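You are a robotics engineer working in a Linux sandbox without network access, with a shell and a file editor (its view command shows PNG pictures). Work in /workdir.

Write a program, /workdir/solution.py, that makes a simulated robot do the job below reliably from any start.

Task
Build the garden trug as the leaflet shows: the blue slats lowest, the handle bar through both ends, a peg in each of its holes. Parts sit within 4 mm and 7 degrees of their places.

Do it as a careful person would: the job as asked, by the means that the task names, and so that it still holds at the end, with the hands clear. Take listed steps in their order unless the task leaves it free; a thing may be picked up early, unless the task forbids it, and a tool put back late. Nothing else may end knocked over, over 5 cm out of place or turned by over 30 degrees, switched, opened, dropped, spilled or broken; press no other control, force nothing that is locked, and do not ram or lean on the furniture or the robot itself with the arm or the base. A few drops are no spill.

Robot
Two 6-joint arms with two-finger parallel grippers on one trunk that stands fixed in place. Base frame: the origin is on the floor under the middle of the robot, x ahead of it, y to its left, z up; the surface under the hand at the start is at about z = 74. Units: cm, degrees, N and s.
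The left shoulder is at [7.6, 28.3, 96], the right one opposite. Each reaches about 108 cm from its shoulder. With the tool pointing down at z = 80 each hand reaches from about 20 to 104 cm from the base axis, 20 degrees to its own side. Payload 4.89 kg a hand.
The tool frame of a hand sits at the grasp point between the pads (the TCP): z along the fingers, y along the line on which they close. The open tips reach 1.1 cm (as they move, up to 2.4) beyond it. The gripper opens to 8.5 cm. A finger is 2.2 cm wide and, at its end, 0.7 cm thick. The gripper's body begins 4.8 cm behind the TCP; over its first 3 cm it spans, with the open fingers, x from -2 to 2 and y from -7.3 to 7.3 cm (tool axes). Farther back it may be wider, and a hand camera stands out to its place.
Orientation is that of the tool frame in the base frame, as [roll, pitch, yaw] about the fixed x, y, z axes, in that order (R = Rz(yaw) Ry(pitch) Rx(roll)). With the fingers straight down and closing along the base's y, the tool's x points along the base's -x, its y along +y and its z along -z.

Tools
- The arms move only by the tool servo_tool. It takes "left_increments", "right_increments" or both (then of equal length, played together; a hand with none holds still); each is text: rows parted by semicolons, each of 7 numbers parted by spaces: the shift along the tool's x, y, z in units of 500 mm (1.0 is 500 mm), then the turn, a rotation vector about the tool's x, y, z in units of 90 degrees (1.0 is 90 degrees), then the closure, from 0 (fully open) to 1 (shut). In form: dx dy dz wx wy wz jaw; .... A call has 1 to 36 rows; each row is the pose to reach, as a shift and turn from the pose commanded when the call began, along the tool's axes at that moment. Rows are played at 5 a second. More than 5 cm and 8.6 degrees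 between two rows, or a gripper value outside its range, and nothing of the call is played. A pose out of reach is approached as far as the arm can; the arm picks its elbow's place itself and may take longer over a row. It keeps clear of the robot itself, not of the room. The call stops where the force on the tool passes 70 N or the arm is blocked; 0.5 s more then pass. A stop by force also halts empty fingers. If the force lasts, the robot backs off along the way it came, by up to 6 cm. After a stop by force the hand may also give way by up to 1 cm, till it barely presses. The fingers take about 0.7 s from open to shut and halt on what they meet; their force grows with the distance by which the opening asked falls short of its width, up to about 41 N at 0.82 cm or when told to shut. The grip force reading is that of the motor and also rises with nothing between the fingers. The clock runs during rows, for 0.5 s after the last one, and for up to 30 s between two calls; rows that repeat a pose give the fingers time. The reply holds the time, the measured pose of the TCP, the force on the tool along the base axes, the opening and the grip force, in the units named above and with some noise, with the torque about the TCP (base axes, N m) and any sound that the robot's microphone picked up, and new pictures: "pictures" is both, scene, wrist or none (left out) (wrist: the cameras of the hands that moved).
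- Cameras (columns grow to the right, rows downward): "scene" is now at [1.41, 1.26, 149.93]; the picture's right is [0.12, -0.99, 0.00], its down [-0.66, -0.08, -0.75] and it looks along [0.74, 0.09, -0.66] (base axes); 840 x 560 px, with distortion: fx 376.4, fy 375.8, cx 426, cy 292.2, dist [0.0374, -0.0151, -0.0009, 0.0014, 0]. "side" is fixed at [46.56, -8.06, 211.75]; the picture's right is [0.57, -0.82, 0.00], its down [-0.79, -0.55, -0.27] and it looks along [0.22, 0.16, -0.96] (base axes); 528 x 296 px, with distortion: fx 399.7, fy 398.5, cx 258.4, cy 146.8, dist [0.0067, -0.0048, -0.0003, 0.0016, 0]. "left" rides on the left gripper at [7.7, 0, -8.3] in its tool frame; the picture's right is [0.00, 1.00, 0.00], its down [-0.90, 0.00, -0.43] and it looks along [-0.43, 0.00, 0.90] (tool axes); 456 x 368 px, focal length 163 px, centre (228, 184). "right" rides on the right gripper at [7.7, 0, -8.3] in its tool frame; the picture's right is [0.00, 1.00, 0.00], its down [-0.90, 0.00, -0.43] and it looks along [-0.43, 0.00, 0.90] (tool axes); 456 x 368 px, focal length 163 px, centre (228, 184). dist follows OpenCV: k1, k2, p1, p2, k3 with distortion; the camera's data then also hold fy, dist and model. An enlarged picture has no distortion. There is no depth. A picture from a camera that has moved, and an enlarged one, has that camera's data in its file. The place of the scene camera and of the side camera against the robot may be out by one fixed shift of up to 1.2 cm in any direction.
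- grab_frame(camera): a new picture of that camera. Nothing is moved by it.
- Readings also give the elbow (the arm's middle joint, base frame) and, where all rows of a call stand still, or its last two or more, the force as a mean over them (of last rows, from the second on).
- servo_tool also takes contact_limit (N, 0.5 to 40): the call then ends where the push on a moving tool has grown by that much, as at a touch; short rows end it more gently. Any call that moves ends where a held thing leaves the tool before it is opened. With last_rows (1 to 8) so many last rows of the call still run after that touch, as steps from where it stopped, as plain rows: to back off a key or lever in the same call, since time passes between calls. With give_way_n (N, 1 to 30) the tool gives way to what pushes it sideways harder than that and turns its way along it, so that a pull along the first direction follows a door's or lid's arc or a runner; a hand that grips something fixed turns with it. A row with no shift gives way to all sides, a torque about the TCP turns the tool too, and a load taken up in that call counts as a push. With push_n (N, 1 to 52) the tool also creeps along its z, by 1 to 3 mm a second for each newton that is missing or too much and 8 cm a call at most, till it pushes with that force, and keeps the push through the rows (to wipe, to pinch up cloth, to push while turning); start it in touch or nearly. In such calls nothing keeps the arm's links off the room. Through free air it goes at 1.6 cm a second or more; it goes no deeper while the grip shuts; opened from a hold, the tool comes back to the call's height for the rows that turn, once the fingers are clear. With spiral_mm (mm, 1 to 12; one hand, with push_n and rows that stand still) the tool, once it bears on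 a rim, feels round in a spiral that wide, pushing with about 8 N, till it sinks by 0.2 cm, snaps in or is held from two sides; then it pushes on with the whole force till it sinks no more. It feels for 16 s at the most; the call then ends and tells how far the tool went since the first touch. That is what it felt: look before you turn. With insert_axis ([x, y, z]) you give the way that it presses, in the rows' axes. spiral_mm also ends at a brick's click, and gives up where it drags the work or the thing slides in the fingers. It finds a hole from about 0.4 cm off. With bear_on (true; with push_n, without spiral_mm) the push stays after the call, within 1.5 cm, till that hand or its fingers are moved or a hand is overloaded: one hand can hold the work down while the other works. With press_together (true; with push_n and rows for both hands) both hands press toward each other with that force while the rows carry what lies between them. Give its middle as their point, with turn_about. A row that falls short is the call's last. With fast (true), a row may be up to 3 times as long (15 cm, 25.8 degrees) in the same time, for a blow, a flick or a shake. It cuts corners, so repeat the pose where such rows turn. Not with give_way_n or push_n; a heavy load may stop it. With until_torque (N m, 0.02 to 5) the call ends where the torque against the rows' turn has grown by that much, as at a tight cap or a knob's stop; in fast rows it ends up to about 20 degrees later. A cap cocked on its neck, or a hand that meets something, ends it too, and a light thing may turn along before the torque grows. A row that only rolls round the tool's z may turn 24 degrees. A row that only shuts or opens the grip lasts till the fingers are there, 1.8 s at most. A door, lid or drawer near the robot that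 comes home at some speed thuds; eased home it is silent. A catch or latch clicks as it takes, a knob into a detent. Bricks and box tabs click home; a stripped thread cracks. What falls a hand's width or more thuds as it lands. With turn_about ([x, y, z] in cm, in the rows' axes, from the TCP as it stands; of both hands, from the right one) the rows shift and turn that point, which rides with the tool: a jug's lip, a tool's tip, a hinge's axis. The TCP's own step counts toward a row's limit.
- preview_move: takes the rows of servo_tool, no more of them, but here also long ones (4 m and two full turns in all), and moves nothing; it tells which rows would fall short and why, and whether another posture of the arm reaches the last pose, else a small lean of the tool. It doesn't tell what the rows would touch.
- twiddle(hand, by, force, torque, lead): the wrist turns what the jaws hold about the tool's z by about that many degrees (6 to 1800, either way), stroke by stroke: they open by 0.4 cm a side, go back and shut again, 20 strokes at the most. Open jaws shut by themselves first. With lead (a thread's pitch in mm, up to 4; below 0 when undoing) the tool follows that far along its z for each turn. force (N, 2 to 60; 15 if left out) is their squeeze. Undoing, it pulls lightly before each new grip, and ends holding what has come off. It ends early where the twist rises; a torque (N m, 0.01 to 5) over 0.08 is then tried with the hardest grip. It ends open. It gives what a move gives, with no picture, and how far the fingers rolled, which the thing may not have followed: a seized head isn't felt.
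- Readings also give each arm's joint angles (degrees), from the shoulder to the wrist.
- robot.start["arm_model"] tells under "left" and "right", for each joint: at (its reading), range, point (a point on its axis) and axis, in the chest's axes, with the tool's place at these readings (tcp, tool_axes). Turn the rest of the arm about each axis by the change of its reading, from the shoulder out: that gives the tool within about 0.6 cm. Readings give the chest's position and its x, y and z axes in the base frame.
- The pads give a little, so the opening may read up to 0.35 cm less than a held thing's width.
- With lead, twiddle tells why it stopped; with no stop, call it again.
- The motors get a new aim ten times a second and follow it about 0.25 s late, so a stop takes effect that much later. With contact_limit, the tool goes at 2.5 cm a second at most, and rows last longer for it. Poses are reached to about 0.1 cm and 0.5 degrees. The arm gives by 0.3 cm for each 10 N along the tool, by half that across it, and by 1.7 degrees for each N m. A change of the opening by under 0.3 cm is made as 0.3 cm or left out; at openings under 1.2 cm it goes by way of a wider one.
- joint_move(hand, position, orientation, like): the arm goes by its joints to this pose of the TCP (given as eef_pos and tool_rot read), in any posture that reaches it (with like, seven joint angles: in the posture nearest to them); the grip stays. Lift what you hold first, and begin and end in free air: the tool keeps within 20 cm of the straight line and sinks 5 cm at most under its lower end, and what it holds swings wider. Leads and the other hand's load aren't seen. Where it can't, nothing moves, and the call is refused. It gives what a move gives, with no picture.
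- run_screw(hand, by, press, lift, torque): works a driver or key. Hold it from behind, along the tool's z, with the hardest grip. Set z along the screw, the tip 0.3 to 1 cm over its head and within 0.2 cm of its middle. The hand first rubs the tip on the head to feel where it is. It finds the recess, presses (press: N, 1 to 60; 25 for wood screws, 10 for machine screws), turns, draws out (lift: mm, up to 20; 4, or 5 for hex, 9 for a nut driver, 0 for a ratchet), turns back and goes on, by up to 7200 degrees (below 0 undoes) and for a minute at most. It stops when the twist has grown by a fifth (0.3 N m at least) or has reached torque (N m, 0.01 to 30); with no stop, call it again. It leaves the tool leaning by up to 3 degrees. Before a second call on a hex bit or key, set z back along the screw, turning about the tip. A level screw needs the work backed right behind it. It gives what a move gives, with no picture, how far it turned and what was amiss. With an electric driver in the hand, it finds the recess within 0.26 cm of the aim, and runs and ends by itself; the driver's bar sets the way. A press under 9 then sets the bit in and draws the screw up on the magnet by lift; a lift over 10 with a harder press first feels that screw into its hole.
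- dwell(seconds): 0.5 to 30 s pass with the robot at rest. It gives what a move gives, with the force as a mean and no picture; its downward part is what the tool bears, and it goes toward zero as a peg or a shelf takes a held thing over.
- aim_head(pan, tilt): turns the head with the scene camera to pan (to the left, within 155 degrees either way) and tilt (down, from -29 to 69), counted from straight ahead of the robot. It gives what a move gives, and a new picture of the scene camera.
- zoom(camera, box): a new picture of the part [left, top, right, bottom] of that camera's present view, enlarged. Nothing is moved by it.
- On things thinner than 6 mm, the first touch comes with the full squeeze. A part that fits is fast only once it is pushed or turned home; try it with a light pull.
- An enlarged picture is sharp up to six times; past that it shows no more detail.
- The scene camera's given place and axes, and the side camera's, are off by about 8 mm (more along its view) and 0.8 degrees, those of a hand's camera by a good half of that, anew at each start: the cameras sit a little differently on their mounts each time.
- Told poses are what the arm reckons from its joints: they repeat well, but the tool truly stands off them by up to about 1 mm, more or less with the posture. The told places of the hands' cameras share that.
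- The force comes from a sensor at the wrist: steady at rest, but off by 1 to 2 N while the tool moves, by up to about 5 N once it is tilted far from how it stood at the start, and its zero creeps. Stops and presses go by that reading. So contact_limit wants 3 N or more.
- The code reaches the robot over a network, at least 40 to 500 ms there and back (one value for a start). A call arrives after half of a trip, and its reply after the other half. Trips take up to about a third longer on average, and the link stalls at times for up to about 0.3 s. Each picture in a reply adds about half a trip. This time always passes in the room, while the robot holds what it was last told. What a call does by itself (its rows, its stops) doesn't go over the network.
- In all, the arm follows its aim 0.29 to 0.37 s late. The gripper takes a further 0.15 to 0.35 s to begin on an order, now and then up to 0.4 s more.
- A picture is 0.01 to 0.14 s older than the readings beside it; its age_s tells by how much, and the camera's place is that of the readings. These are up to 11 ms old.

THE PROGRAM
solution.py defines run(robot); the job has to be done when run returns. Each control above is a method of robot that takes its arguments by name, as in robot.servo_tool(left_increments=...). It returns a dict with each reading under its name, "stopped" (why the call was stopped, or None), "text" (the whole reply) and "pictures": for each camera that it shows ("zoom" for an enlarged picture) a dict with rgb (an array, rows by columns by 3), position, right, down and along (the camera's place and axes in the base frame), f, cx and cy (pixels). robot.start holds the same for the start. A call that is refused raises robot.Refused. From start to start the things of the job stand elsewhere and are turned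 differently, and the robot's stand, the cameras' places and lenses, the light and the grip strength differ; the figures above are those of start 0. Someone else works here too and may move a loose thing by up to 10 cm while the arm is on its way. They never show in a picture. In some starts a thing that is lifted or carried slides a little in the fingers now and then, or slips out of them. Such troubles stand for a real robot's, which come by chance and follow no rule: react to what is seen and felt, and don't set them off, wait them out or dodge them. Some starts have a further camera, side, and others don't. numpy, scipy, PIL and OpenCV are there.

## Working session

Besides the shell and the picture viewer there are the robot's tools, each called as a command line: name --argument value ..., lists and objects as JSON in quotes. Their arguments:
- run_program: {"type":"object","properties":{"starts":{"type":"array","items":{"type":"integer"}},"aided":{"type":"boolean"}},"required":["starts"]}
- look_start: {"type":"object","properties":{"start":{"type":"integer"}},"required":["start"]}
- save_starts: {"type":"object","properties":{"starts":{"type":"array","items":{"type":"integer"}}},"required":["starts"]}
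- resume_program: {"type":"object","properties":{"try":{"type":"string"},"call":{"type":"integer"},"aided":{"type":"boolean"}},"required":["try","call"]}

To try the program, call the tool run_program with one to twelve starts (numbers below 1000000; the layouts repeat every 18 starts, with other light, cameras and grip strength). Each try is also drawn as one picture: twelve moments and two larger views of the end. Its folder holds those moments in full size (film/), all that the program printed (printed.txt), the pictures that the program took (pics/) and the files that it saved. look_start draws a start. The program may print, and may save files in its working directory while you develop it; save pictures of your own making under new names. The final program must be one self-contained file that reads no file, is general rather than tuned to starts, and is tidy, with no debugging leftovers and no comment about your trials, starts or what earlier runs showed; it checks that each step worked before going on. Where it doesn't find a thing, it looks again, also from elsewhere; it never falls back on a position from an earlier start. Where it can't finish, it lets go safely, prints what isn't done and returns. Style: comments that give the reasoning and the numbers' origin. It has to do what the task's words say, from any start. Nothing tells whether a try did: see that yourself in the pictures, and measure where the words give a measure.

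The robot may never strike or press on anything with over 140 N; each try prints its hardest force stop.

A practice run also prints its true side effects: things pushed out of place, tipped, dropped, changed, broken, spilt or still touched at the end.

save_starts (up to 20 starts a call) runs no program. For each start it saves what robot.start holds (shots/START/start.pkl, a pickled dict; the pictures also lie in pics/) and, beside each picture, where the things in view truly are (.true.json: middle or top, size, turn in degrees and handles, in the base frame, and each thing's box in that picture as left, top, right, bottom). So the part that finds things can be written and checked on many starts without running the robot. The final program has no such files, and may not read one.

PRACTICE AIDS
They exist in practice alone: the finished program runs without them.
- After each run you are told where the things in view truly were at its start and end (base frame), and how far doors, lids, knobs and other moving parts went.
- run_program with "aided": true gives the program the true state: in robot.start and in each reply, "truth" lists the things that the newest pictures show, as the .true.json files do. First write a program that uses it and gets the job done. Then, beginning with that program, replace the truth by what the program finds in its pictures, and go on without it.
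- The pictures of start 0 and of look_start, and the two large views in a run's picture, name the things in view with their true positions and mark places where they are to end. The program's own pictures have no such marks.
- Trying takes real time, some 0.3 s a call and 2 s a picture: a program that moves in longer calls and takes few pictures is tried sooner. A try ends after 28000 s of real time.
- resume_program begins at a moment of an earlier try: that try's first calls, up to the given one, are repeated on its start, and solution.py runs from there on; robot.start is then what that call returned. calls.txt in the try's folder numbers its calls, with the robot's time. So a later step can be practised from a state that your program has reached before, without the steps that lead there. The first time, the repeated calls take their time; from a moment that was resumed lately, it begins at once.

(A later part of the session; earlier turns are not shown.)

```bash
cd /workdir; cat src/b_body.py src/d_arms.py
```

```text
# --------------------------------------------------------------------------------------------
# The robot's body
# --------------------------------------------------------------------------------------------

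FULL_OPENING, FINGER_HALF = 8.5, 1.1
# The hand camera's told place in the tool frame: tilted by 25.5 degrees toward the fingers.
MOUNT = shift(7.69, 0, -8.365) @ turn("y", -25.5) @ turn("z", 90)
# Fingers down, camera toward the robot.
DOWN = turn("y", 180)


def fingertip(opening):
    """How far the tips reach beyond the TCP: 1.1 open and 2.4 shut, on the links' arc."""
    return 2.4 - 1.3 * (opening / FULL_OPENING) ** 2


class Gripper:
    """Boxes round the gripper at one opening, from the task's figures and from pictures."""
    made = {}

    @classmethod
    def at(cls, opening):
        opening = round(opening * 4) / 4
        if opening not in cls.made:
            cls.made[opening] = cls(opening)
        return cls.made[opening]

    def __init__(self, opening):
        tip, pad = fingertip(opening), opening / 2
        pieces = []
        for side in (-1, 1):
            def slab(half_width, inner, outer, z):
                return box((-half_width, half_width), (side * inner, side * outer), (z,))
            pieces.append(np.vstack([slab(1.1, pad, pad + 0.75, tip),
                                     slab(1.1, pad, pad + 1.4, tip - 1.8),
                                     slab(1.1, pad, pad + 1.6, tip - 3.8)]))
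            pieces.append(np.vstack([slab(1.4, pad + 0.3, pad + 2.0, tip - 3.8),
                                     slab(1.9, pad + 0.3, pad + 3.2, tip - 5.2),
                                     slab(2.0, 0.0, max(6.5, pad + 3.1), -6.5),
                                     slab(2.0, 0.0, 7.0, -10.0)]))
        pieces.append(np.vstack([box((-2, 2), (-3, 3), (-5.5,)), ring(3.9, -8.5, count=8),
                                 ring(4.2, -15.0, count=8)]))
        pieces.append(box((-6.2, -3.0), (-1.8, 1.8), (-14.5, -8.5)))
        self.shape = Shape(pieces, step=0.7)
        housing = put(MOUNT, box((-1.5, 1.5), (-1.5, 1.5), (-2.9, 0.1)))
        bracket = np.vstack([put(MOUNT, box((-0.8, 0.8), (0,), (-2.4, -1.0))),
                             box((3.0,), (-0.8, 0.8), (-14.0, -12.0))])
        self.camera = Shape([housing, bracket], step=0.7)

    def solids(self, T):
        return [Thing("gripper", self.shape, T), Thing("camera", self.camera, T)]


class Linkage:
    """Where an arm's joints are for a pose of its tool, in the posture that it starts in."""

    def __init__(self, start, hand):
        model = start["arm_model"][hand]
        chest = pose(np.array(start["chest axes"]).T, start["chest position"])
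        joints = put(chest, model["point"])
        sideways = chest[:3, :3] @ model["axis"][1]
        self.base = joints[0]
        self.offsets = (joints - self.base) @ sideways
        flat = joints - self.offsets[:, None] * sideways
        self.upper, self.fore = norm(flat[3] - flat[1]), norm(flat[4] - flat[3])
        tcp, along = put(chest, model["tcp"]), chest[:3, :3] @ model["tool_axes"][2]
        self.tool = (tcp - joints[5]) @ along
        self.wrist = norm(tcp - self.tool * along - joints[5])

    def solve(self, T):
        """(spare reach, last joint's angle, links as capsules), or None out of reach."""
        along = T[:3, 2]
        hub = T[:3, 3] - self.tool * along
        dx, dy = (hub - self.base)[:2]
        if np.hypot(dx, dy) < 25:
            return None
        pan = np.arctan2(dy, dx) - np.arcsin(self.offsets[5] / np.hypot(dx, dy))
        out = np.array([np.cos(pan), np.sin(pan), 0])
        sideways = np.array([-out[1], out[0], 0])
        forward = np.array([along[2] * -out[0], along[2] * -out[1], along @ out])
        # A tool within 17 degrees of the sideways axis locks the wrist.
        if norm(forward) < 0.3:
            return None
        forward = unit(forward)
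        knuckle = hub - self.wrist * forward
        span = knuckle - self.offsets[5] * sideways - self.base
        length = norm(span)
        spare = self.upper + self.fore - length
        if spare <= 0 or length < 25:
            return None
        share = (self.upper ** 2 - self.fore ** 2 + length ** 2) / (2 * length)
        rise = (span @ out * UP - span[2] * out) / length
        elbow = self.base + share * span / length + np.sqrt(self.upper ** 2 - share ** 2) * rise
        end = self.base + span
        inward = np.sign(self.offsets[5]) * sideways
        links = [(self.base + 13.8 * inward, elbow + 13.8 * inward, 6.5),
                 (elbow - 2 * inward, elbow + 15 * inward, 6.5), (elbow, end, 5.0),
                 (end - 2 * inward, knuckle, 4.6), (knuckle - 3 * forward, hub, 4.6),
                 (hub - 3 * along, hub + 10 * along, 4.4)]
        roll = np.degrees(np.arctan2(T[:3, 1] @ forward, -T[:3, 0] @ forward))
        return spare, roll, links

    def spare(self, T):
        """By how much the arm could reach farther; negative if it cannot take that pose."""
        solution = self.solve(T)
        # The last joint ends at 175 degrees.
        return solution[0] if solution and abs(solution[1]) < 165 else -1.0

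    def twisting(self, T):
        """How far the last joint is from the middle of its range: about 1 at its end."""
        return abs(self.solve(T)[1]) / 150

    def glide(self, A, B, length, angle):
        """Poses after A up to B, no farther apart than length and angle. Place, lean and spin
        change evenly; the spin goes the way round that does not cross the last joint's end."""
        ends = []
        for T in (A, B):
            lean = between(np.eye(4), swing(-UP, T[:3, 2]))[3:]
            spin = heading(twist(np.r_[0, 0, 0, -lean]) @ T @ DOWN)
            pan = np.degrees(np.arctan2(*(T[:3, 3] - self.base)[1::-1]))
            ends.append(np.r_[T[:3, 3], lean, pan + (spin - pan + 180) % 360 - 180])
        change = ends[1] - ends[0]
        count = int(max(norm(change[:3]) / length, np.hypot(*change[3:5]) / angle,
                        1.3 * norm(change[3:]) / angle)) + 1
        stages = [ends[0] + change * k / count for k in range(1, count + 1)]
        return [twist(stage[:6]) @ turn("z", stage[6]) @ DOWN for stage in stages]


class Stance:
    """An arm with its tool at one pose: solids for hand and load, and balls along its links."""

    def __init__(self, linkage, T, opening, load=None, grip=None):
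        self.hand, solution = Gripper.at(opening).solids(T), linkage.solve(T)
        self.load = [Thing("load", load.shape, T @ grip)] if load else []
        self.links = solution[2] if solution else []
        self.balls = np.vstack([np.zeros((0, 4))] + [
            np.linspace((*a, radius), (*b, radius), int(norm(b - a) / 3) + 2)
            for a, b, radius in self.links])

    def links_gap(self, thing, most):
        near = self.balls[norm(self.balls[:, :3] - thing.middle) < thing.shape.radius + 7 + most]
        return (thing.distance(near[:, :3]) - near[:, 3]).min(initial=most)

    def gap(self, other, most):
        """The distance to the other arm, if less than most."""
        spans = norm(self.balls[:, None, :3] - other.balls[:, :3])
        most = (spans - self.balls[:, 3:] - other.balls[:, 3]).min(initial=most)
        for a, b in ((self, other), (other, self)):
            for solid in a.hand + a.load:
                most = b.links_gap(solid, most)
        for a, b in itertools.product(self.hand + self.load, other.hand + other.load):
            most = a.gap(b, most)
        return most


# --------------------------------------------------------------------------------------------
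# Moving and taking pictures
# --------------------------------------------------------------------------------------------

class Dropped(Trouble):
    """The fingers have shut on nothing where they held a thing."""

    def __init__(self, arm, thing):
        super().__init__(f"the {thing.name} slipped out of the {arm.name} hand")
        self.arm, self.thing = arm, thing


class Arm:
    """One arm: its latest readings, the pose last commanded (its aim), and the thing in its
    hand (its load) with its pose there (the grip)."""

    def __init__(self, robot, name):
        # At rest the hand hides nothing of the table from the head's camera.
        self.name, self.rest = name, shift(45, 48 if name == "left" else -48, 108) @ DOWN
        self.linkage, self.camera = Linkage(robot.start, name), Camera(name)
        self.jaw, self.load, self.grip, self.width = 0.0, None, None, None
        self.note(robot.start)
        self.aim = self.pose

    def note(self, reply):
        axes = Rotation.from_euler("xyz", reply[self.name + "_tool_rot"], degrees=True)
        self.pose = pose(axes.as_matrix(), reply[self.name + "_eef_pos"])
        self.opening = reply[self.name + "_width"]
        self.force = np.array(reply[self.name + "_wrist_force"])
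        if self.load:
            self.load.pose = self.pose @ self.grip

    def hold(self, thing):
        """Count the thing as held, where it is now believed to be."""
        self.load, self.grip, self.width = thing, rigid(inv(self.pose) @ thing.pose), self.opening

    def stance(self, T):
        return Stance(self.linkage, T, self.opening, self.load, self.grip)

    def bare(self, T=None):
        """The arm without its load, which counts among the things of the room."""
        return Stance(self.linkage, self.pose if T is None else T, self.opening)

    @property
    def pads(self):
        """The middle of the pads' last 2 cm, about which a held part can swing."""
        return self.pose @ shift(z=fingertip(self.opening) - 1)


class Rig:
    """The robot's controls, in poses and views."""

    def __init__(self, robot):
        self.robot = robot
        self.arms = [Arm(robot, name) for name in HANDS]
        self.head, self.head_picture = Camera("scene"), robot.start["pictures"]["scene"]
        self.shots = {}

    def other(self, arm):
        return self.arms[arm is self.arms[0]]

    def note(self, reply):
        self.shots = {}
        for arm in self.arms:
            arm.note(reply)
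        return reply

    def play(self, arm, poses, **options):
        """Send the poses as rows. Returns why the robot stopped, if it did."""
        for first in range(0, len(poses), 36):
            batch = poses[first:first + 36]
            rows = [np.r_[between(arm.aim, T) / (50, 50, 50, 90, 90, 90), arm.jaw] for T in batch]
            text = ";".join(" ".join(f"{value:.7f}" for value in row) for row in rows)
            try:
                reply = self.robot.servo_tool(**{arm.name + "_increments": text}, **options)
            except self.robot.Refused as refusal:
                raise Trouble(f"a move of the {arm.name} arm was refused: {refusal}")
            self.note(reply)
            # The arm takes up its aim in steps of 0.1 cm and 0.5 degrees. If it is farther off
            # than that explains, it was stopped or fell short, and rows count from where it is.
            distance, angle = apart(batch[-1], arm.pose)
            arm.aim = rigid(batch[-1]) if distance < 0.13 and angle < 0.5 else arm.pose
            for each in self.arms:
                if each.load and each.opening < each.width - 0.5:
                    load, each.load = each.load, None
                    raise Dropped(each, load)
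            if reply["stopped"]:
                return reply["stopped"]
        return None

    def move(self, arm, path, pace=3.0, **options):
        """Go through the poses of the path at pace cm a row, easing out of and into each."""
        poses = []
        for A, B in zip([arm.aim, *path], path):
            fine = arm.linkage.glide(A, B, pace / 4, min(8.0, 3 * pace) / 4)
            picks = [k for k in range(1, len(fine) + 1)
                     if k % 4 == 0 or k in (1, len(fine) - 3, len(fine) - 1, len(fine))]
            poses += [fine[k - 1] for k in picks]
        return self.play(arm, poses + poses[-1:], **options)

    def set_opening(self, arm, opening):
        """The opening falls evenly with the closure; 0 gives the hardest grip."""
        arm.jaw = float(np.clip(1 - opening / FULL_OPENING, 0, 1))
        self.play(arm, [arm.aim] * 3)

    def aim_head(self, target):
        x, y, z = target - self.head_picture["position"]
        reply = self.robot.aim_head(pan=float(np.degrees(np.arctan2(y, x))),
                                    tilt=float(np.degrees(np.arctan2(-z, np.hypot(x, y)))))
        self.head_picture = self.note(reply)["pictures"]["scene"]

    def blank(self, arm=None, T=None, stances=None):
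        """The view that a hand's camera (None: the head's) would have, without taking it."""
        stances = stances or [each.bare() for each in self.arms if each is not arm]
        if arm is None:
            return View(Shot(self.head, told_pose(self.head_picture), stances), self.head_picture)
        T = arm.pose if T is None else T
        fingers = Thing("gripper", Gripper.at(arm.opening).shape, T)
        return View(Shot(arm.camera, T @ MOUNT, stances, [fingers]),
                    self.robot.start["pictures"][arm.name])

    def look(self, arm, points, margin=1.5):
        """A picture from a hand's camera (None: the head's), enlarged round the points."""
        whole = self.blank(arm)
        pixels, depth = whole.project(points)
        border = margin * whole.f / np.maximum(depth, 5)[:, None]
        low = np.clip((pixels - border).min(0), 0, whole.size)
        high = np.clip((pixels + border).max(0), 0, whole.size)
        # Keep the picture's proportions; past six times there is no more detail.
        half = whole.size * np.clip(((high - low) / whole.size).max(), 1 / 6, 1) / 2
        middle = np.clip((low + high) / 2, half, whole.size - half)
        corners = [round(float(v)) for v in (*(middle - half), *(middle + half))]
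        picture = self.robot.zoom(camera=whole.shot.camera.name, box=corners)["pictures"]["zoom"]
        if arm not in self.shots:
            # A picture's axes are told more finely than the tool's. A hand camera's place is
            # taken from the TCP, so that what it measures is in the terms that the arm moves in.
            told = told_pose(picture)
            if arm is not None:
                told = pose((told @ inv(MOUNT))[:3, :3], arm.pose[:3, 3]) @ MOUNT
            whole.shot.told = told
            self.shots[arm] = whole.shot
        return View(self.shots[arm], picture)


def told_pose(picture):
    axes = Rotation.from_matrix(np.c_[picture["right"], picture["down"], picture["along"]])
    return pose(axes.as_matrix(), picture["position"])
```

```bash
cd /workdir; cat src/e_room.py; cat dev/t_col.py dev/t_y.py dev/debug.py dev/force_rand.py dev/ed.py
```

```text
# --------------------------------------------------------------------------------------------
# Keeping clear
# --------------------------------------------------------------------------------------------

# With less spare reach than this the elbow is so straight that the arm no longer follows well.
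LEAST_SPARE = 0.6
# The hand's model, which is a little too large, is planned to pass things at this distance.
LEAST_GAP = 0.15
# A fallen part could hardly be fetched from in or behind the trug, or from the leaflet's foot.
# These traps reach so far to either side of the thing, and begin so far before it.
TRAPS = {FRAME: (12, 6), LEAFLET: (27, 7)}


class Room:
    """The things on the table, and the poses and ways by which the arms keep clear of them."""

    def __init__(self, rig):
        self.rig, self.table, self.things = rig, None, []

    @property
    def level(self):
        return self.table.pose[2, 3]

    def besides(self, *things):
        return [thing for thing in self.things if thing not in things]

    def above_table(self, points):
        """Which of the points have the table under them, 1 cm or more from its edge."""
        return self.table.distance(points * (1, 1, 0) + self.table.middle * UP) < -1

    def gap(self, arm, stance, others, most=2.0, without=None):
        """The least clearance of a stance, up to most. The links' model is rough and they have
        to keep 1 cm more; the other arm, in each of its stances, has to keep 2.5 cm more."""
        solids = stance.hand + stance.load
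        corners = np.vstack([solid.corners for solid in solids])
        if self.table:
            # The table's height is known better than any other measure. A wall may stand at
            # its left edge; on the right, the arms stay within 20 cm of their base at y = -42.
            edges = self.table.corners[:, 1]
            reach = np.vstack([stance.balls, np.c_[corners, np.zeros(len(corners))]])
            most = min(most, corners[:, 2].min() - self.level + 0.5,
                       (stance.balls[:, 2] - stance.balls[:, 3]).min(initial=999) - self.level - 1,
                       max(edges.max() - 2, 62) - (reach[:, 1] + reach[:, 3]).max(),
                       (reach[:, 1] - reach[:, 3]).min() - min(edges.min(), -62))
        for thing in self.things:
            if thing not in (arm.load, without) and most > -1:
                most = stance.links_gap(thing, most + 1) - 1
                for solid in solids:
                    most = solid.gap(thing, most)
        for other in others:
            if most > 0:
                most = stance.gap(other, most + 2.5) - 2.5
        return most

    def strain(self, arm, poses, opening, others=(), without=None, slack=0.0):
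        """How awkward the poses are for the empty hand: 0 with room all round, inf if barred."""
        spare = min(arm.linkage.spare(T) for T in poses)
        if spare < LEAST_SPARE - slack:
            return np.inf
        gap = 1.0
        for T in poses:
            gap = self.gap(arm, Stance(arm.linkage, T, opening), others, gap, without)
            if gap < LEAST_GAP - slack:
                return np.inf
        return 0.5 * max(0.0, 4 - spare) + 5 * (1 - gap) ** 2

    def route(self, arm, goal, margin=1.5):
        """The cheapest clear path to the goal over a net of stops, or None.

        Stops and legs are tested only when the cheapest path so far uses them.
        """
        start, others = arm.aim, [self.rig.other(arm).bare()]
        ends = [(T[:3, 3], self.gap(arm, arm.stance(T), others, margin)) for T in (start, goal)]

        def clear(T):
            # Near its ends the path may be as tight as they are.
            need = min([margin] + [gap - 0.15 + 0.15 * max(0.0, norm(T[:3, 3] - place) - 4)
                                   for place, gap in ends])
            return (arm.linkage.spare(T) > 0.3
                    and self.gap(arm, arm.stance(T), others, margin) >= need - 1e-6)

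        stops = np.array([start, goal, *self.stops(arm, start, goal)])
        costs, passed, places = self.leg_costs(arm, stops), {0, 1}, stops[:, :3, 3]
        for _ in range(500 if ends[1][1] > 0 else 0):
            before = dijkstra(costs, indices=0, return_predecessors=True)[1]
            if before[1] < 0:
                break
            path = [1]
            while path[0]:
                path.insert(0, before[path[0]])
            for item in (*path, *zip(path, path[1:])):
                if item in passed:
                    continue
                leg = isinstance(item, tuple)
                poses = arm.linkage.glide(*stops[list(item)], 1.5, 5) if leg else [stops[item]]
                # Testing every third pose first finds a snag sooner.
                poses = poses[2::3] + poses[::3] + poses[1::3]
                snag = next(itertools.filterfalse(clear, poses), None)
                if snag is not None:
                    costs[item if leg else (slice(None), item)] = 0
                    # Other legs that pass there are likely to be barred too: they are tried later.
                    costs[line_distance(snag[:3, 3], places[:, None], places) < 2.5] *= 1.15
                    break
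                passed.add(item)
            else:
                return list(stops[path[1:]])
        return None

    def stops(self, arm, start, goal):
        """Poses to pass through: over, between and beside the ends, and nearer to the arm's
        base, because the higher the hand, the shorter its reach."""
        glide = arm.linkage.glide(start, goal, 5, 5)
        halfway, low = glide[len(glide) // 2], min(start[2, 3], goal[2, 3])
        heights = np.unique(np.round([start[2, 3], goal[2, 3], goal[2, 3] + 5.3,
                                      *(low + np.arange(4, 33, 7))], 1))
        for T, attitudes in ((start, (start, halfway)), (halfway, (start, halfway, goal)),
                             (goal, (halfway, goal))):
            home = unit((arm.linkage.base - T[:3, 3])[:2])
            asides = [back * home for back in (0, 4, 11, 22)]
            if arm.load:
                # A long load lies along the tool's x, and is often best moved that way.
                along = unit(T[:2, 0])
                asides += [way * step for way in (1, -1)
                           for step in (10 * along, 25 * along, along[::-1] * (10, -10))]
            for aside, z, attitude in itertools.product(asides, heights, attitudes):
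                stop = pose(attitude[:3, :3], (*(T[:2, 3] + aside), z))
                if arm.linkage.spare(stop) > 0.5:
                    yield stop

    def leg_costs(self, arm, stops):
        """What each leg between two stops costs (0: not to be used).

        An empty hand keeps above the frame's height, where nothing that someone moves can get
        in its way. A load is carried low and over the table, so that it has not far to fall,
        and as little as can be over the traps.
        """
        places = stops[:, :3, 3]
        cosines = (np.einsum("aij,bij->ab", stops[:, :3, :3], stops[:, :3, :3]) - 1) / 2
        lengths = norm(places[:, None] - places) + 6 * np.arccos(np.clip(cosines, -1, 1))
        weights = np.ones_like(lengths)
        if arm.load:
            places = (stops @ arm.grip)[:, :3, 3]
        for share in (0.1, 0.3, 0.5, 0.7, 0.9) if self.table else ():
            points = (places[:, None] * (1 - share) + places * share).reshape(-1, 3)
            height = points[:, 2] - self.level
            if arm.load:
                extra = height / 10 + 8 * ~self.above_table(points)
                for thing in (thing for thing in self.things if thing.shape in TRAPS):
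                    (x, y, _), (side, front) = put(inv(thing.pose), points).T, TRAPS[thing.shape]
                    extra += 5 * ((abs(x) < side) & (y * np.sign(thing.pose[0, 1]) > -front))
            else:
                extra = 2.0 * (height < WALL_TOP + 4)
            weights += extra.reshape(lengths.shape) / 5
        return lengths * weights + 5

    def go(self, arm, goal, margin=1.5):
        """Take the hand to the goal; an idle arm that is in the way is sent aside."""
        other = self.rig.other(arm)
        path = self.route(arm, goal, margin)
        if path is None and not other.load and apart(other.pose, other.rest)[0] > 1:
            self.travel(other, self.route(other, other.rest))
            path = self.route(arm, goal, margin)
        self.travel(arm, path or self.route(arm, goal, 0.5))

    def travel(self, arm, path):
        if path is None:
            raise Trouble(f"the {arm.name} arm has no clear way")
        # A loaded hand goes at 11 cm/s, an empty one at 20.
        stopped = self.rig.move(arm, path, pace=2.2 if arm.load else 4.0)
        if stopped or apart(arm.pose, path[-1])[0] > 1:
            raise Trouble(f"the {arm.name} arm did not get through: {stopped}")

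    def park(self):
        """Both hands to the side, where they hide nothing from the head's camera."""
        for arm in self.rig.arms:
            if apart(arm.pose, arm.rest)[0] > 1:
                self.go(arm, arm.rest)

    def outlook(self, arm, points, hiders, merit, others=(), margin=2.0):
        """Take the hand to where its camera sees the points past the hiders, if it can.

        merit(direction, distance, T) rates a line of sight; the share of the points that show
        counts too. others are the stances that the other arm is going to take.
        """
        others = [*others, self.rig.other(arm).bare()]
        target = (points.min(0) + points.max(0)) / 2
        lines = []
        for distance, lean, spin in itertools.product((22, 29, 36, 45), (0, 18, 35, 50),
                                                      range(-150, 151, 30)):
            for azimuth in range(0, 360, 40) if lean else (0,):
                R = turn("z", azimuth) @ turn("y", lean) @ turn("z", spin - azimuth) @ DOWN
                # The fingers fill the lower part of the picture. What lies 6 cm off the tool's
                # axis, on the camera's side, shows above them.
                T = shift(*target) @ R @ shift(-6, 0, -MOUNT[2, 3] - distance)
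                lines.append((merit(R[:3, 2], distance, T) - abs(spin) / 900, T))
        rated = []
        for worth, T in sorted(lines, key=lambda line: -line[0]):
            if len(rated) > 60 or len(rated) > 5 and worth < max(rated, key=lambda r: r[0])[0]:
                break
            if arm.linkage.spare(T) < 2:
                continue
            stance = arm.stance(T)
            if (min(solid.corners[:, 2].min() for solid in stance.hand) > self.level + WALL_TOP + 1
                    and self.gap(arm, stance, others, margin) >= margin - 1e-6):
                shown = self.rig.blank(arm, T, others[:1]).shows(points, hiders)
                rated.append((worth - 3 * (1 - shown.mean()), T))
        for _, T in sorted(rated, key=lambda line: -line[0])[:3]:
            if path := self.route(arm, T, margin):
                self.travel(arm, path)
                return True
        return False
from world import *
cases=[('019_start1/d0471_rec',shift(71.7,-0.2,74.45)@turn('z',-118)@turn('x',90)),('019_start5/d0202_rec',shift(77.3,-15.1,76.25)@turn('z',-159)@turn('x',90)),('019_start1/d0098_rec',None)]
for f,T in cases:
    d=undump(f);views,part=d['views'],d['part']
    if T is None: T=shift(60.92,14.35,75.84)@pose(Rotation.from_euler('xyz',[112.5,5.4,-109.8],degrees=True).as_matrix())
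    P=put(T,box(np.linspace(-9,9,5),(0,),(0,)))
    for v in views:
        px=v.project(P)[0].round().astype(int);r,b,g=v.chroma();t=v.shot.camera.tint
        ok=v.shows(P)
        print(f[4:16],v.shot.camera.name[0],t.round(2)[:2].tolist(),' '.join(f"{v.picture['rgb'][y,x].tolist()} {r[y,x]-t[0]:.2f},{b[y,x]-t[1]:.2f}:{int(v.mask(part.shape.colour)[y,x])}" for (x,y) in px[ok][::2]))
from world import *
import lib
for run in sys.argv[1:]:
  for f in sorted(glob.glob(f'/workdir/runs/{run}/d*_rec.pkl')):
    try: d=U(open(f,'rb')).load()
    except Exception as e: print(f,e);continue
    job,views,part=d['job'],d['views'],d['part']
    for t in job.room.things+[job.room.table]:
        if not hasattr(t.shape,'holes'): t.shape.holes=[]
    for v in views:
        for t in v.shot.solids: t.shape.__dict__.setdefault('holes',[])
    job.sight.recognise(part,views,d['spot'],d['hints'])
    n=int(f.split('/d')[-1][:4]);old=[l for l in open(f.rsplit('/',1)[0]+'/log.txt') if 'RECOGNISE' in l and int(l[1:].split()[0])==n]
    print(f[14:-4],part.name,part.pose is not None and fmt(part.pose),'| was',' '.join(old[0].split(']',2)[2].split())[:52] if old else '',flush=True)


# ======================= development only =======================
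import time as _time, pickle as _pickle, traceback as _tb, os as _os
np.set_printoptions(precision=2, suppress=True, linewidth=200)
_D = dict(n=0, truth={}, calls=0, t=0.0, job=None, cpu=_time.process_time())
import builtins as _b
_LOG = open('log.txt', 'w')
def _log(*a):
    _b.print(f"[{_D['calls']:3d} {_D['t']:5.0f}s]", *a, flush=True, file=_LOG)
    if a[0] == '>>>' or _os.getcwd().startswith('/workdir/tmp'): _b.print(f"[{_D['calls']:3d}]", *a)
def _overlay(v, things, others, h=420):
    k = h / v.size[1]
    im = cv2.resize(np.ascontiguousarray(v.picture['rgb'][:, :, ::-1]).astype(np.uint8), None, fx=k, fy=k, interpolation=cv2.INTER_CUBIC if k > 1 else cv2.INTER_AREA)
    for t in things:
        i = t.shape.edges_seen(put(inv(t.pose), v.shot.pose[:3, 3])); X = put(t.pose, t.shape.points[i] + .02 * (t.shape.face_a[i] + t.shape.face_b[i]))
        if not len(X): continue
        X = X[v.shows(X, [o for o in (*things, *others) if o is not t])]
        for u in v.project(X)[0]: cv2.circle(im, tuple(np.round(((u + .5) * k - .5) * 8).astype(int)), 5, (255, 0, 255) if t.shape is FRAME else (255, 255, 0), -1, cv2.LINE_AA, 3)
    return im
def _save(tag, views, things, others):
    _D['n'] += 1
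    ims = [_overlay(v, things, others) for v in views]
    rows = [np.hstack(ims[r:r + 3]) for r in range(0, len(ims), 3)]; w = max(r.shape[1] for r in rows)
    name = f"o{_D['n']:03d}_{tag}.jpg"
    cv2.imwrite(name, np.vstack([np.pad(r, ((0, 0), (0, w - r.shape[1]), (0, 0))) for r in rows]), [cv2.IMWRITE_JPEG_QUALITY, 88]); return name
def _fmt(T): return f"{T[:3,3]} rpy{Rotation.from_matrix(T[:3,:3]).as_euler('xyz',degrees=True).round(1)}"
_fit0 = fit
def fit(views, things, unknowns, others, *a, **k):
    import sys
    before = [t.pose.copy() for t in things]
    r = _fit0(views, things, unknowns, others, *a, **k)
    who = sys._getframe(1).f_code.co_name
    moved = [differ(t.shape, b, t.pose) for t, b in zip(things, before)]
    quiet = who == 'confirm' and all(v.shot.camera.name == 'scene' for v in views) and moved[0] < 0.3 and r[things[0]] > 0.8
    if not quiet and who != 'best_fit':
        name = _save(who, views, things, others)
        _log(' fit', name, ' | '.join(f"{t.name} {r[t]:.2f} d{m:.2f} {_fmt(t.pose) if who!='measure' else ''}" for t, m in zip(things, moved)))
    return r
def _wrap(cls, name, before=None, after=None):
    f = getattr(cls, name)
    def g(self, *a, **k):
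        if before: before(self, *a, **k)
        t0 = _time.process_time(); r = f(self, *a, **k)
        if after: after(self, r, _time.process_time() - t0, *a, **k)
        return r
    setattr(cls, name, g)
class _Robot:
    def __init__(self, r): self.r, self.start, self.Refused = r, r.start, r.Refused; self.see(r.start)
    def see(self, rep):
        _D['t'] = rep.get('time', _D['t']); _D['last'] = rep
        if rep.get('truth'): _D['truth'] = rep['truth']
    def __getattr__(self, n):
        f = getattr(self.r, n)
        def g(**k):
            _D['calls'] += 1; rep = f(**k); self.see(rep)
            if rep.get('stopped'): _log('  STOP', n, rep['stopped'], [(h, rep[h + '_wrist_force'], rep[h + '_width']) for h in HANDS])
            for line in rep.get('text', '').split('\n'):
                if any(w in line.lower() for w in ('sound', 'heard', 'thud', 'click', 'short', 'microphone')): _log('  TEXT', line)
            return rep
        return g
def _cal(s, r, dt):
    _log('calibrated', [(c.name, between(np.eye(4), c.error)) for c in (s.rig.head, *[a.camera for a in s.rig.arms])], 'level', round(s.room.level, 3))
_wrap(Sight, 'calibrate', after=_cal)

class _P(_pickle.Pickler):
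    def persistent_id(self, o):
        if isinstance(o, Shape):
            for n, v in globals().items():
                if v is o: return ('shape', n)
        if isinstance(o, type) and globals().get(o.__name__) is o: return ('shape', o.__name__)
        if isinstance(o, _Robot): return ('robot', {k: v for k, v in o.start.items()})
def _dump(tag, **extra):
    _D['dumps'] = _D.get('dumps', 0) + 1
    if _D['dumps'] > 14: return
    for v in extra.get('views', ()): v.masks = None; v.__dict__.pop('rgb', None)
    import sys, types
    m = sys.modules.setdefault(__name__, types.ModuleType(__name__))
    for n, v in list(globals().items()):
        if isinstance(v, type) and not hasattr(m, n): setattr(m, n, v)
    try:
        with open(f"d{_D['calls']:04d}_{tag}.pkl", 'wb') as f: _P(f).dump(dict(job=_D['job'], **extra))
    except Exception as e: _log('dump failed', repr(e))
_R = dict(n=0, rng=None)
_tr0 = Room.travel
def _tr(self, arm, path):
    if _R['rng'] is None: _R['rng'] = np.random.default_rng(int(abs(self.rig.robot.start['left_eef_pos'][0]) * 100) + int(self.rig.head_picture['f'] * 10))
    if arm.load and path and _R['n'] < 4 and _R['rng'].random() < 0.45:
        _R['n'] += 1
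        fine = [T for A, B in zip([arm.aim, *path], path) for T in arm.linkage.glide(A, B, 2.0, 6)]
        k = _R['rng'].integers(1, len(fine) + 1)
        self.rig.play(arm, fine[:k])
        part, arm.load = arm.load, None
        print('forced drop', part.name, part.pose[:3, 3].round(1), f'{k}/{len(fine)}')
        w = arm.opening
        self.rig.set_opening(arm, w + 0.6); self.rig.set_opening(arm, 0)
        raise Dropped(arm, part)
    _tr0(self, arm, path)
Room.travel = _tr
def sub(path, old, new):
    path='/workdir/src/'+[f for f in __import__('os').listdir('/workdir/src') if f.startswith(path)][0] if len(path)==1 else path
    s=open(path).read(); assert s.count(old)==1,(path,old,s.count(old)); open(path,'w').write(s.replace(old,new))
def cut(path, start, end, new):
    path='/workdir/src/'+[f for f in __import__('os').listdir('/workdir/src') if f.startswith(path)][0] if len(path)==1 else path
    s=open(path).read(); assert s.count(start)==1,(path,start,s.count(start)); i=s.index(start); j=s.index(end,i) if end else len(s)
    open(path,'w').write(s[:i]+new+s[j:])
```

```bash
cd /workdir/dev; cat hooks.py | head -70; sed -i "s#cases=\[('019_start1/d0471_rec',shift(71.7,-0.2,74.45)@turn('z',-118)@turn('x',90)),#cases=[#" t_col.py; python3 t_col.py; ls ../runs/019_start1/*.pkl ../runs/019_start5/*.pkl; ls ../runs/019_start1/pics | tail -5
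```

```text
def _plan(s, r, dt, part):
    _log('plan', part.name, part.middle, '->', s.place.pose[:3, 3], f'{r[0]:.2f}', *((r[1].name, r[2].use, _fmt(r[2].tool), 'direct' if r[4] else 'INDIRECT') if len(r) > 2 else ()), f'cpu {dt:.1f}')
_wrap(Planner, 'pick_up', after=_plan)
_wrap(Planner, 'meeting', after=lambda s, r, dt, *g: _log('meeting', r and (_fmt(r[0]), _fmt(r[2].tool)), f'cpu {dt:.1f}'))
_wrap(Planner, 'resting_pose', after=lambda s, r, dt, g: _log('resting', r is not None and _fmt(r), f'cpu {dt:.1f}'))
_wrap(Room, 'outlook', after=lambda s, r, dt, arm, *a, **k: _log('outlook' if r else 'NO VIEW', arm.name, _fmt(arm.pose), f'cpu {dt:.1f}'))
def _meas(s, r, dt, arm, place):
    _log('  measured', (inv(place.pose) @ nearest_twin(place.shape, arm.load.pose, place.pose))[:3, 3], 'F', arm.force, 'w', arm.opening)
_wrap(Job, 'measure', after=_meas)
_wrap(Job, 'close_on', after=lambda s, r, dt, arm, *a: _log('took', arm.name, arm.opening, arm.force))
_wrap(Job, 'guide', after=lambda s, r, dt, arm, goal, *a, **k: _log('  guided', between(goal, arm.load.pose), arm.force))
_wrap(Job, 'note_seat', after=lambda s, r, dt, part, place: r and _log('SEATED', part.name, between(place.pose, part.pose)))
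_wrap(Room, 'route', after=lambda s, r, dt, arm, goal, *a, **k: (dt > 3 or r is None or arm.load) and _log('  route', arm.name, None if r is None else [T[:3, 3].round().tolist() for T in r], f'cpu {dt:.1f}'))
def _bf(s, r, dt, thing, starts, views, *a, **k):
    import sys
    who = sys._getframe(2).f_code.co_name
    if who == 'recognise': _log('   cand', round(r, 2), _fmt(thing.pose))
    elif dt > 1.0 or r < 0.8 or who == 'take_stock': _log('  best_fit', who, thing.name, round(r, 2), _fmt(thing.pose), _save(who, views, [thing], s.room.things), f'cpu {dt:.1f}')
_wrap(Sight, 'best_fit', after=_bf)
_wrap(Search, 'lack', after=lambda s, r, dt, T: r > 0.08 and _log('   lack', s.shape.colour, round(r, 3), T[:3, 3]))
def _rec(s, r, dt, part, views, spot, hints):
    _log('RECOGNISE', part.name, np.array(spot), part.pose is not None and _fmt(part.pose), _save('recognise', views, [part] if part.pose is not None else [], s.room.things), f'cpu {dt:.1f}')
_wrap(Sight, 'recognise', before=lambda s, part, views, spot, hints: _dump('rec', part=part, views=views, spot=spot, hints=hints), after=_rec)
_wrap(Job, '__init__', after=lambda s, *a: _D.update(job=s))
_wrap(Room, 'route', after=lambda s, r, dt, arm, goal, *a, **k: r is None and _dump('route', arm=arm, goal=goal))
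_wrap(Planner, 'pick_up', after=lambda s, r, dt, part: r[0] > 17 and _dump('pick', part=part, place=s.place))
_wrap(Sight, 'lose', before=lambda s, part: _log('lose', part.name, _fmt(part.pose)))
def print(*a, **k):
    import sys
    _log('>>>', *a)
    e = sys.exc_info()[1]
    if e is not None and not isinstance(e, Trouble): _log('>>>', _tb.format_exc()[-900:])
_run0 = run
def run(robot):
    try: _run0(_Robot(robot))
    except Exception: print(_tb.format_exc()[-700:])
    _log('cpu', round(_time.process_time() - _D['cpu']))
_wrap(Planner, 'push', after=lambda s, r, dt, part: _log('PUSH', part.name, _fmt(part.pose), r and (r[0].name, _fmt(r[1]), r[2][:3, 3]), f'cpu {dt:.1f}'))
start5/d0202 s [-0.10999999940395355, -0.2199999988079071] [254, 241, 190] 0.16,-0.02:1 [255, 250, 202] 0.13,0.01:0 [253, 254, 213] 0.11,0.05:0
start5/d0202 l [-0.15000000596046448, -0.1899999976158142] [215, 198, 155] 0.23,-0.05:1 [223, 212, 171] 0.20,-0.02:1 [225, 228, 196] 0.14,0.04:0
start5/d0202 l [-0.15000000596046448, -0.1899999976158142] [216, 204, 162] 0.20,-0.04:1 [222, 214, 174] 0.18,-0.01:1 [227, 232, 201] 0.13,0.04:0
start5/d0202 r [-0.10000000149011612, -0.2199999988079071] [240, 227, 187] 0.16,0.02:1 [237, 219, 176] 0.18,0.00:1 [237, 222, 178] 0.17,0.00:1
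start5/d0202 r [-0.10000000149011612, -0.2199999988079071] [237, 211, 163] 0.22,-0.04:1 [230, 199, 153] 0.25,-0.04:1 [247, 226, 179] 0.19,-0.01:1
start1/d0098 s [-0.10000000149011612, -0.23000000417232513] [143, 171, 177] -0.08,0.27:1 [180, 208, 210] -0.05,0.24:1 [222, 249, 252] -0.02,0.24:1
start1/d0098 l [-0.07000000029802322, -0.27000001072883606] [205, 228, 221] -0.03,0.24:1 [188, 213, 209] -0.05,0.25:1 [173, 203, 205] -0.09,0.28:1
start1/d0098 l [-0.07000000029802322, -0.27000001072883606] [192, 214, 206] -0.03,0.24:1 [212, 232, 226] -0.02,0.24:1 [213, 237, 234] -0.04,0.26:1
start1/d0098 r [-0.11999999731779099, -0.20999999344348907] [133, 160, 170] -0.07,0.27:1 [162, 190, 197] -0.04,0.25:1 [221, 251, 255] -0.01,0.23:1
start1/d0098 r [-0.11999999731779099, -0.20999999344348907] [138, 166, 176] -0.06,0.27:1 [169, 198, 207] -0.05,0.25:1 [202, 236, 243] -0.04,0.24:1
../runs/019_start1/d0069_route.pkl
../runs/019_start1/d0098_rec.pkl
../runs/019_start1/d0119_rec.pkl
../runs/019_start1/d0140_rec.pkl
../runs/019_start1/d0166_rec.pkl
../runs/019_start1/d0192_rec.pkl
../runs/019_start1/d0213_rec.pkl
../runs/019_start1/d0234_rec.pkl
../runs/019_start1/d0255_rec.pkl
../runs/019_start1/d0276_rec.pkl
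../runs/019_start1/d0297_rec.pkl
../runs/019_start1/d0318_rec.pkl
../runs/019_start1/d0344_rec.pkl
../runs/019_start1/d0365_rec.pkl
../runs/019_start5/d0096_rec.pkl
../runs/019_start5/d0202_rec.pkl
../runs/019_start5/d0213_rec.pkl
../runs/019_start5/d0226_rec.pkl
../runs/019_start5/d0239_rec.pkl
../runs/019_start5/d0251_rec.pkl
../runs/019_start5/d0263_rec.pkl
../runs/019_start5/d0290_rec.pkl
../runs/019_start5/d0301_rec.pkl
../runs/019_start5/d0314_rec.pkl
../runs/019_start5/d0327_rec.pkl
../runs/019_start5/d0339_rec.pkl
../runs/019_start5/d0366_rec.pkl
../runs/019_start5/d0377_rec.pkl
578_zoom.png
581_zoom.json
581_zoom.png
583_zoom.json
583_zoom.png
```

```bash
cd /workdir; cat dev/lg.sh dev/world.py | head -120; tail -60 runs/019_start1/log.txt | cut -c1-220
```

```text
#!/bin/bash
# lg.sh RUN FROM TO [exclude]
awk -v a=$2 -v b=$3 '{n=substr($0,2); sub(/^ +/,"",n); n=n+0; if(n>=a&&n<=b) print}' /workdir/runs/$1/log.txt | grep -v -E "${4:-outlook|guided|_measure|cand}" | sed -e 's/  */ /g' | cut -c1-${5:-170}
"""Offline worlds from the saved truths."""
import sys; sys.path.insert(0,'/workdir/dev')
from lib import *
import pickle,json,glob,time
np.set_printoptions(precision=1,suppress=True,linewidth=180)
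class R:
    class Refused(Exception): pass
def world(n):
    r=R();r.start=pickle.load(open(f'/workdir/shots/{n}/start.pkl','rb'));job=Job(r);s,room=job.sight,job.room
    th={}
    for f in glob.glob(f'/workdir/shots/{n}/pics/*.true.json'):
        for t in json.load(open(f))['things']: th[(t['name'],*t['centre'])]=t
    th=list(th.values());at=lambda t,z:shift(*t['centre'][:2],z)@turn('z',t['yaw'])
    sl=sorted([t for t in th if t['name']=='side slat'],key=lambda t:t['centre'][0]);bx=sl[0]['centre'][0];ys=sorted(t['centre'][1] for t in sl)
    room.table=Thing('table',Shape([box((bx-28,bx+42),(ys[0]-35,ys[-1]+37),(-3,0))],step=10),shift(z=74))
    s.enter(s.frame,at([t for t in th if t['name']=='trug frame'][0],74))
    for p,t in zip([p for p in s.parts if 'slat' in p.name],sl):
        s.enter(p,at(t,76.5));room.things.append(Thing('rack',RACK,at(t,74)))
    s.enter(job.bar,at([t for t in th if t['name']=='handle bar'][0],75))
    for p,t in zip(s.parts[5:],[t for t in th if t['name']=='locking peg']): s.enter(p,at(t,76.5))
    s.enter(s.block,shift(bx-8.7,ys[0]+2.5,74)@turn('z',90))
    s.enter(s.leaflet,shift(max(bx+15,s.frame.pose[0,3]+13),s.frame.pose[1,3]+3,74)@turn('z',-90))
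    for a in job.rig.arms: a.pose=a.aim=a.rest
    return job

class U(pickle.Unpickler):
    def persistent_load(s,p):
        if p[0]=='shape': return globals()[p[1]]
        r=R();r.start=p[1];return r
def undump(f): return U(open(glob.glob('/workdir/runs/'+f+'*.pkl')[0],'rb')).load()
def fmt(T): return f"{T[:3,3]} rpy{Rotation.from_matrix(T[:3,:3]).as_euler('xyz',degrees=True).round()}"
[493  1359s]    cand 0.43 [105.84  15.6   79.44] rpy[13.4 12.  89.3]
[493  1359s]    cand 0.38 [68.6   3.26 77.92] rpy[  42.8  -27.2 -146.1]
[493  1359s]    cand 0.3 [67.99  4.06 77.39] rpy[ 121.1  -16.8 -152.1]
[493  1359s]    cand 0.31 [68.33  3.69 76.25] rpy[ 134.7  -14.1 -149.5]
[493  1359s]    cand 0.33 [67.97  3.64 77.18] rpy[ 110.8  -14.2 -150.2]
[493  1359s] RECOGNISE plain slat [91.08 -7.25] False o076_recognise.jpg cpu 6.0
[495  1371s] outlook left [89.29 50.12 96.88] rpy[173.9  16.8  59.4] cpu 0.2
[497  1377s] outlook left [93.87 43.15 96.11] rpy[164.    9.1 178.8] cpu 0.2
[500  1388s] outlook right [76.91 34.67 95.54] rpy[-134.3   22.4  -50.2] cpu 0.2
[503  1398s] outlook right [ 78.06  26.28 102.03] rpy[179.9 -35.   60.1] cpu 0.2
[505  1405s]    cand 0.0 [74.92 -1.25 82.51] rpy[  -0.6   -3.8 -111.4]
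[505  1405s]    cand 0.57 [81.72 22.14 81.42] rpy[-0.5 -2.7 70. ]
[505  1405s]    cand 0.43 [105.2   29.07  84.44] rpy[161.7  47.2 -92.8]
[505  1405s]    cand 0.51 [106.14  29.97  85.4 ] rpy[ 50.7  40.5 -83.5]
[505  1405s]    cand 0.4 [105.23  30.19  83.66] rpy[154.4  34.9 -89.9]
[505  1405s]    cand 0.43 [106.15  30.26  83.6 ] rpy[-20.7  34.2 -98.3]
[505  1405s]    cand 0.35 [105.61  44.97  83.84] rpy[136.9 -32.5  89.8]
[505  1405s]    cand 0.36 [104.17  43.52  83.8 ] rpy[ 85.7 -47.   98.6]
[505  1405s]    cand 0.29 [105.33  44.63  83.99] rpy[132.8 -36.5  93.5]
[505  1405s]    cand 0.27 [86.69 43.76 76.07] rpy[-8.4 12.5 87.4]
[505  1405s] RECOGNISE plain slat [91.08 48.75] False o077_recognise.jpg cpu 5.8
[507  1416s] outlook left [72.45 13.41 95.75] rpy[-173.3   34.4   92.1] cpu 0.2
[510  1425s] outlook left [75.    8.59 96.34] rpy[165.9  11.6 -91.6] cpu 0.4
[513  1435s] outlook right [69.77  8.98 96.85] rpy[-173.9   16.7 -179.1] cpu 0.3
[515  1441s] outlook right [ 74.11 -10.22  97.81] rpy[168.1  49.  -95.4] cpu 0.3
[517  1446s]    cand 0.32 [75.05 -1.25 82.44] rpy[   0.3   -2.  -109.2]
[517  1446s]    cand 0.6 [82.16 22.46 80.98] rpy[-6.6 -1.1 68.8]
[517  1446s]    cand 0.37 [78.55 10.94 75.12] rpy[  22.3    9.1 -127.3]
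[517  1446s]    cand 0.34 [79.68 11.73 74.33] rpy[  40.5    2.9 -132.2]
[517  1446s]    cand 0.26 [79.58 11.31 74.99] rpy[  12.2   -2.8 -138.1]
[517  1446s]    cand 0.32 [79.12 11.33 75.06] rpy[  51.6   -6.8 -139.9]
[517  1446s]    cand 0.42 [99.8  22.56 83.1 ] rpy[  77.9  -20.6 -127.4]
[517  1446s]    cand 0.47 [99.16 21.57 84.58] rpy[ 116.   -18.5 -122.5]
[517  1446s]    cand 0.56 [97.94 20.81 85.79] rpy[ -61.7  -17.2 -120.6]
[517  1446s]    cand 0.65 [97.7  20.51 85.64] rpy[ 163.8  -19.7 -123. ]
[517  1446s] RECOGNISE plain slat [70.08  6.75] False o078_recognise.jpg cpu 5.2
[519  1456s] outlook left [72.27 45.47 95.78] rpy[-173.    34.5   92.4] cpu 0.1
[522  1468s] outlook left [74.7  33.52 95.83] rpy[-172.9   34.4  -28.1] cpu 0.2
[525  1481s] outlook right [66.49 32.74 95.83] rpy[ 179.7   34.9 -120.1] cpu 0.3
[527  1485s] outlook right [77.02 21.43 96.82] rpy[ 142.7   35.9 -132.4] cpu 0.1
[529  1490s]    cand 0.43 [74.8  -1.25 82.55] rpy[  -0.8   -3.8 -112.7]
[529  1490s]    cand 0.69 [81.51 22.46 81.75] rpy[-1.1  0.4 67.5]
[529  1490s]    lack wood 0.205 [81.51 22.46 81.75]
[529  1490s]    cand 0.49 [89.29 32.22 93.71] rpy[  80.7  -61.8 -137.2]
[529  1490s]    cand 0.45 [89.2  33.4  94.27] rpy[  97.1  -66.  -153.3]
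[529  1490s]    cand 0.55 [99.08 34.41 84.49] rpy[  35.8  -20.6 -134.2]
[529  1490s]    cand 0.57 [86.67 21.11 86.92] rpy[  -5.2  -13.1 -137.7]
[529  1490s]    cand 0.52 [86.66 21.75 87.07] rpy[ 141.6  -13.6 -139.6]
[529  1490s]    cand 0.46 [98.01 33.53 84.59] rpy[  99.9  -11.  -134. ]
[529  1490s]    cand 0.46 [86.57 16.38 82.52] rpy[ 48.5 -28.4 116. ]
[529  1490s]    cand 0.42 [88.66 16.74 82.56] rpy[168.1 -22.1 116.4]
[529  1490s]    cand 0.52 [85.49 14.31 85.26] rpy[108.5 -19.4 106.8]
[529  1490s]    cand 0.47 [85.89 15.84 84.08] rpy[103.4 -18.  109.7]
[529  1490s] RECOGNISE plain slat [70.08 38.75] False o079_recognise.jpg cpu 6.6
[529  1490s] >>> Trouble: there is nothing to be seen that makes a plain slat on a blue one.
[529  1490s] >>> Not done: a plain slat on a blue one.
[529  1490s] >>> Not done: the bar through both ends.
[529  1490s] >>> Not done: a peg in the bar.
[529  1490s] >>> Not done: a peg in the bar.
[529  1490s] cpu 215
```

View /workdir/runs/019_start1/o078_recognise.jpg

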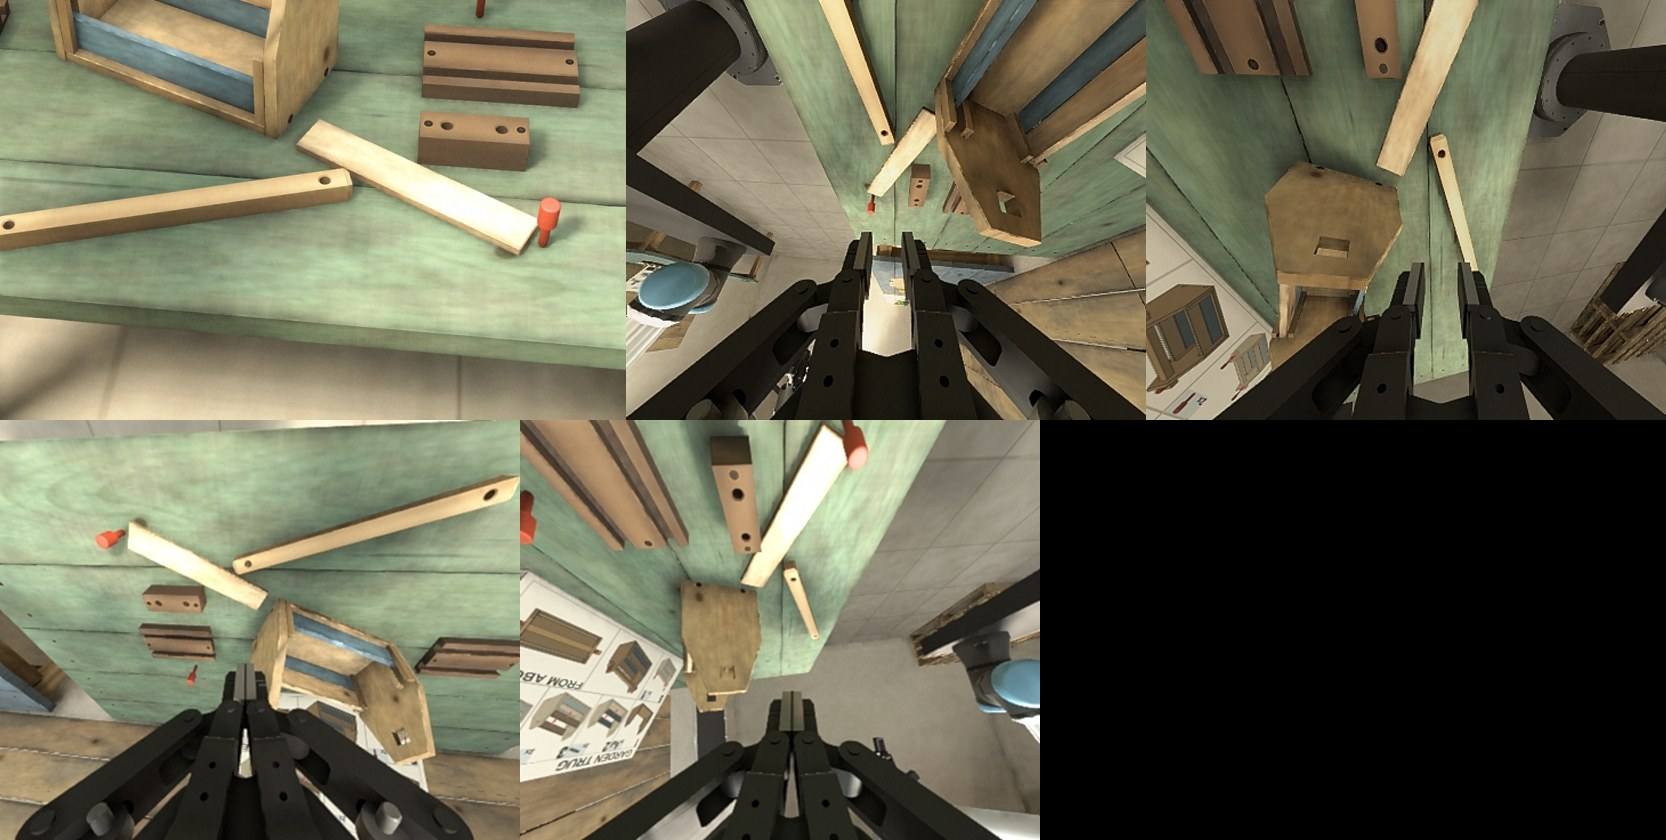

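```bash
cd /workdir/runs/019_start1/pics; ls | grep -E '^5[0-9][0-9]_zoom.png' | tr '\n' ' '; cat 583_zoom.json | head -30; cd /workdir; python3 - <<'E'
import glob,cv2,numpy as np,json
fs=sorted(glob.glob('/workdir/runs/019_start1/pics/5[4-8]*_zoom.png'))
ims=[]
for f in fs[-15:]:
    im=cv2.imread(f); im=cv2.resize(im,(420,300)); cv2.putText(im,f[-12:-9],(5,20),0,0.7,(0,0,255),2); ims.append(im)
cv2.imwrite('tmp/a.jpg',np.vstack([np.hstack(ims[i:i+5]) for i in range(0,15,5)]))
E
```

```text
504_zoom.png 510_zoom.png 511_zoom.png 512_zoom.png 513_zoom.png 515_zoom.png 517_zoom.png 520_zoom.png 522_zoom.png 524_zoom.png 527_zoom.png 529_zoom.png 532_zoom.png 534_zoom.png 536_zoom.png 538_zoom.png 540_zoom.png 543_zoom.png 546_zoom.png 548_zoom.png 550_zoom.png 552_zoom.png 555_zoom.png 558_zoom.png 560_zoom.png 562_zoom.png 566_zoom.png 569_zoom.png 571_zoom.png 573_zoom.png 575_zoom.png 578_zoom.png 581_zoom.png 583_zoom.png {"position": [73.92, 10.58, 97.72], "right": [-0.8265, 0.2751, 0.4911], "down": [0.551, 0.2176, 0.8055], "along": [0.1147, 0.9365, -0.3315], "f": 234.9, "cx": 263.2, "cy": 264.5, "age_s": 0.125}
```

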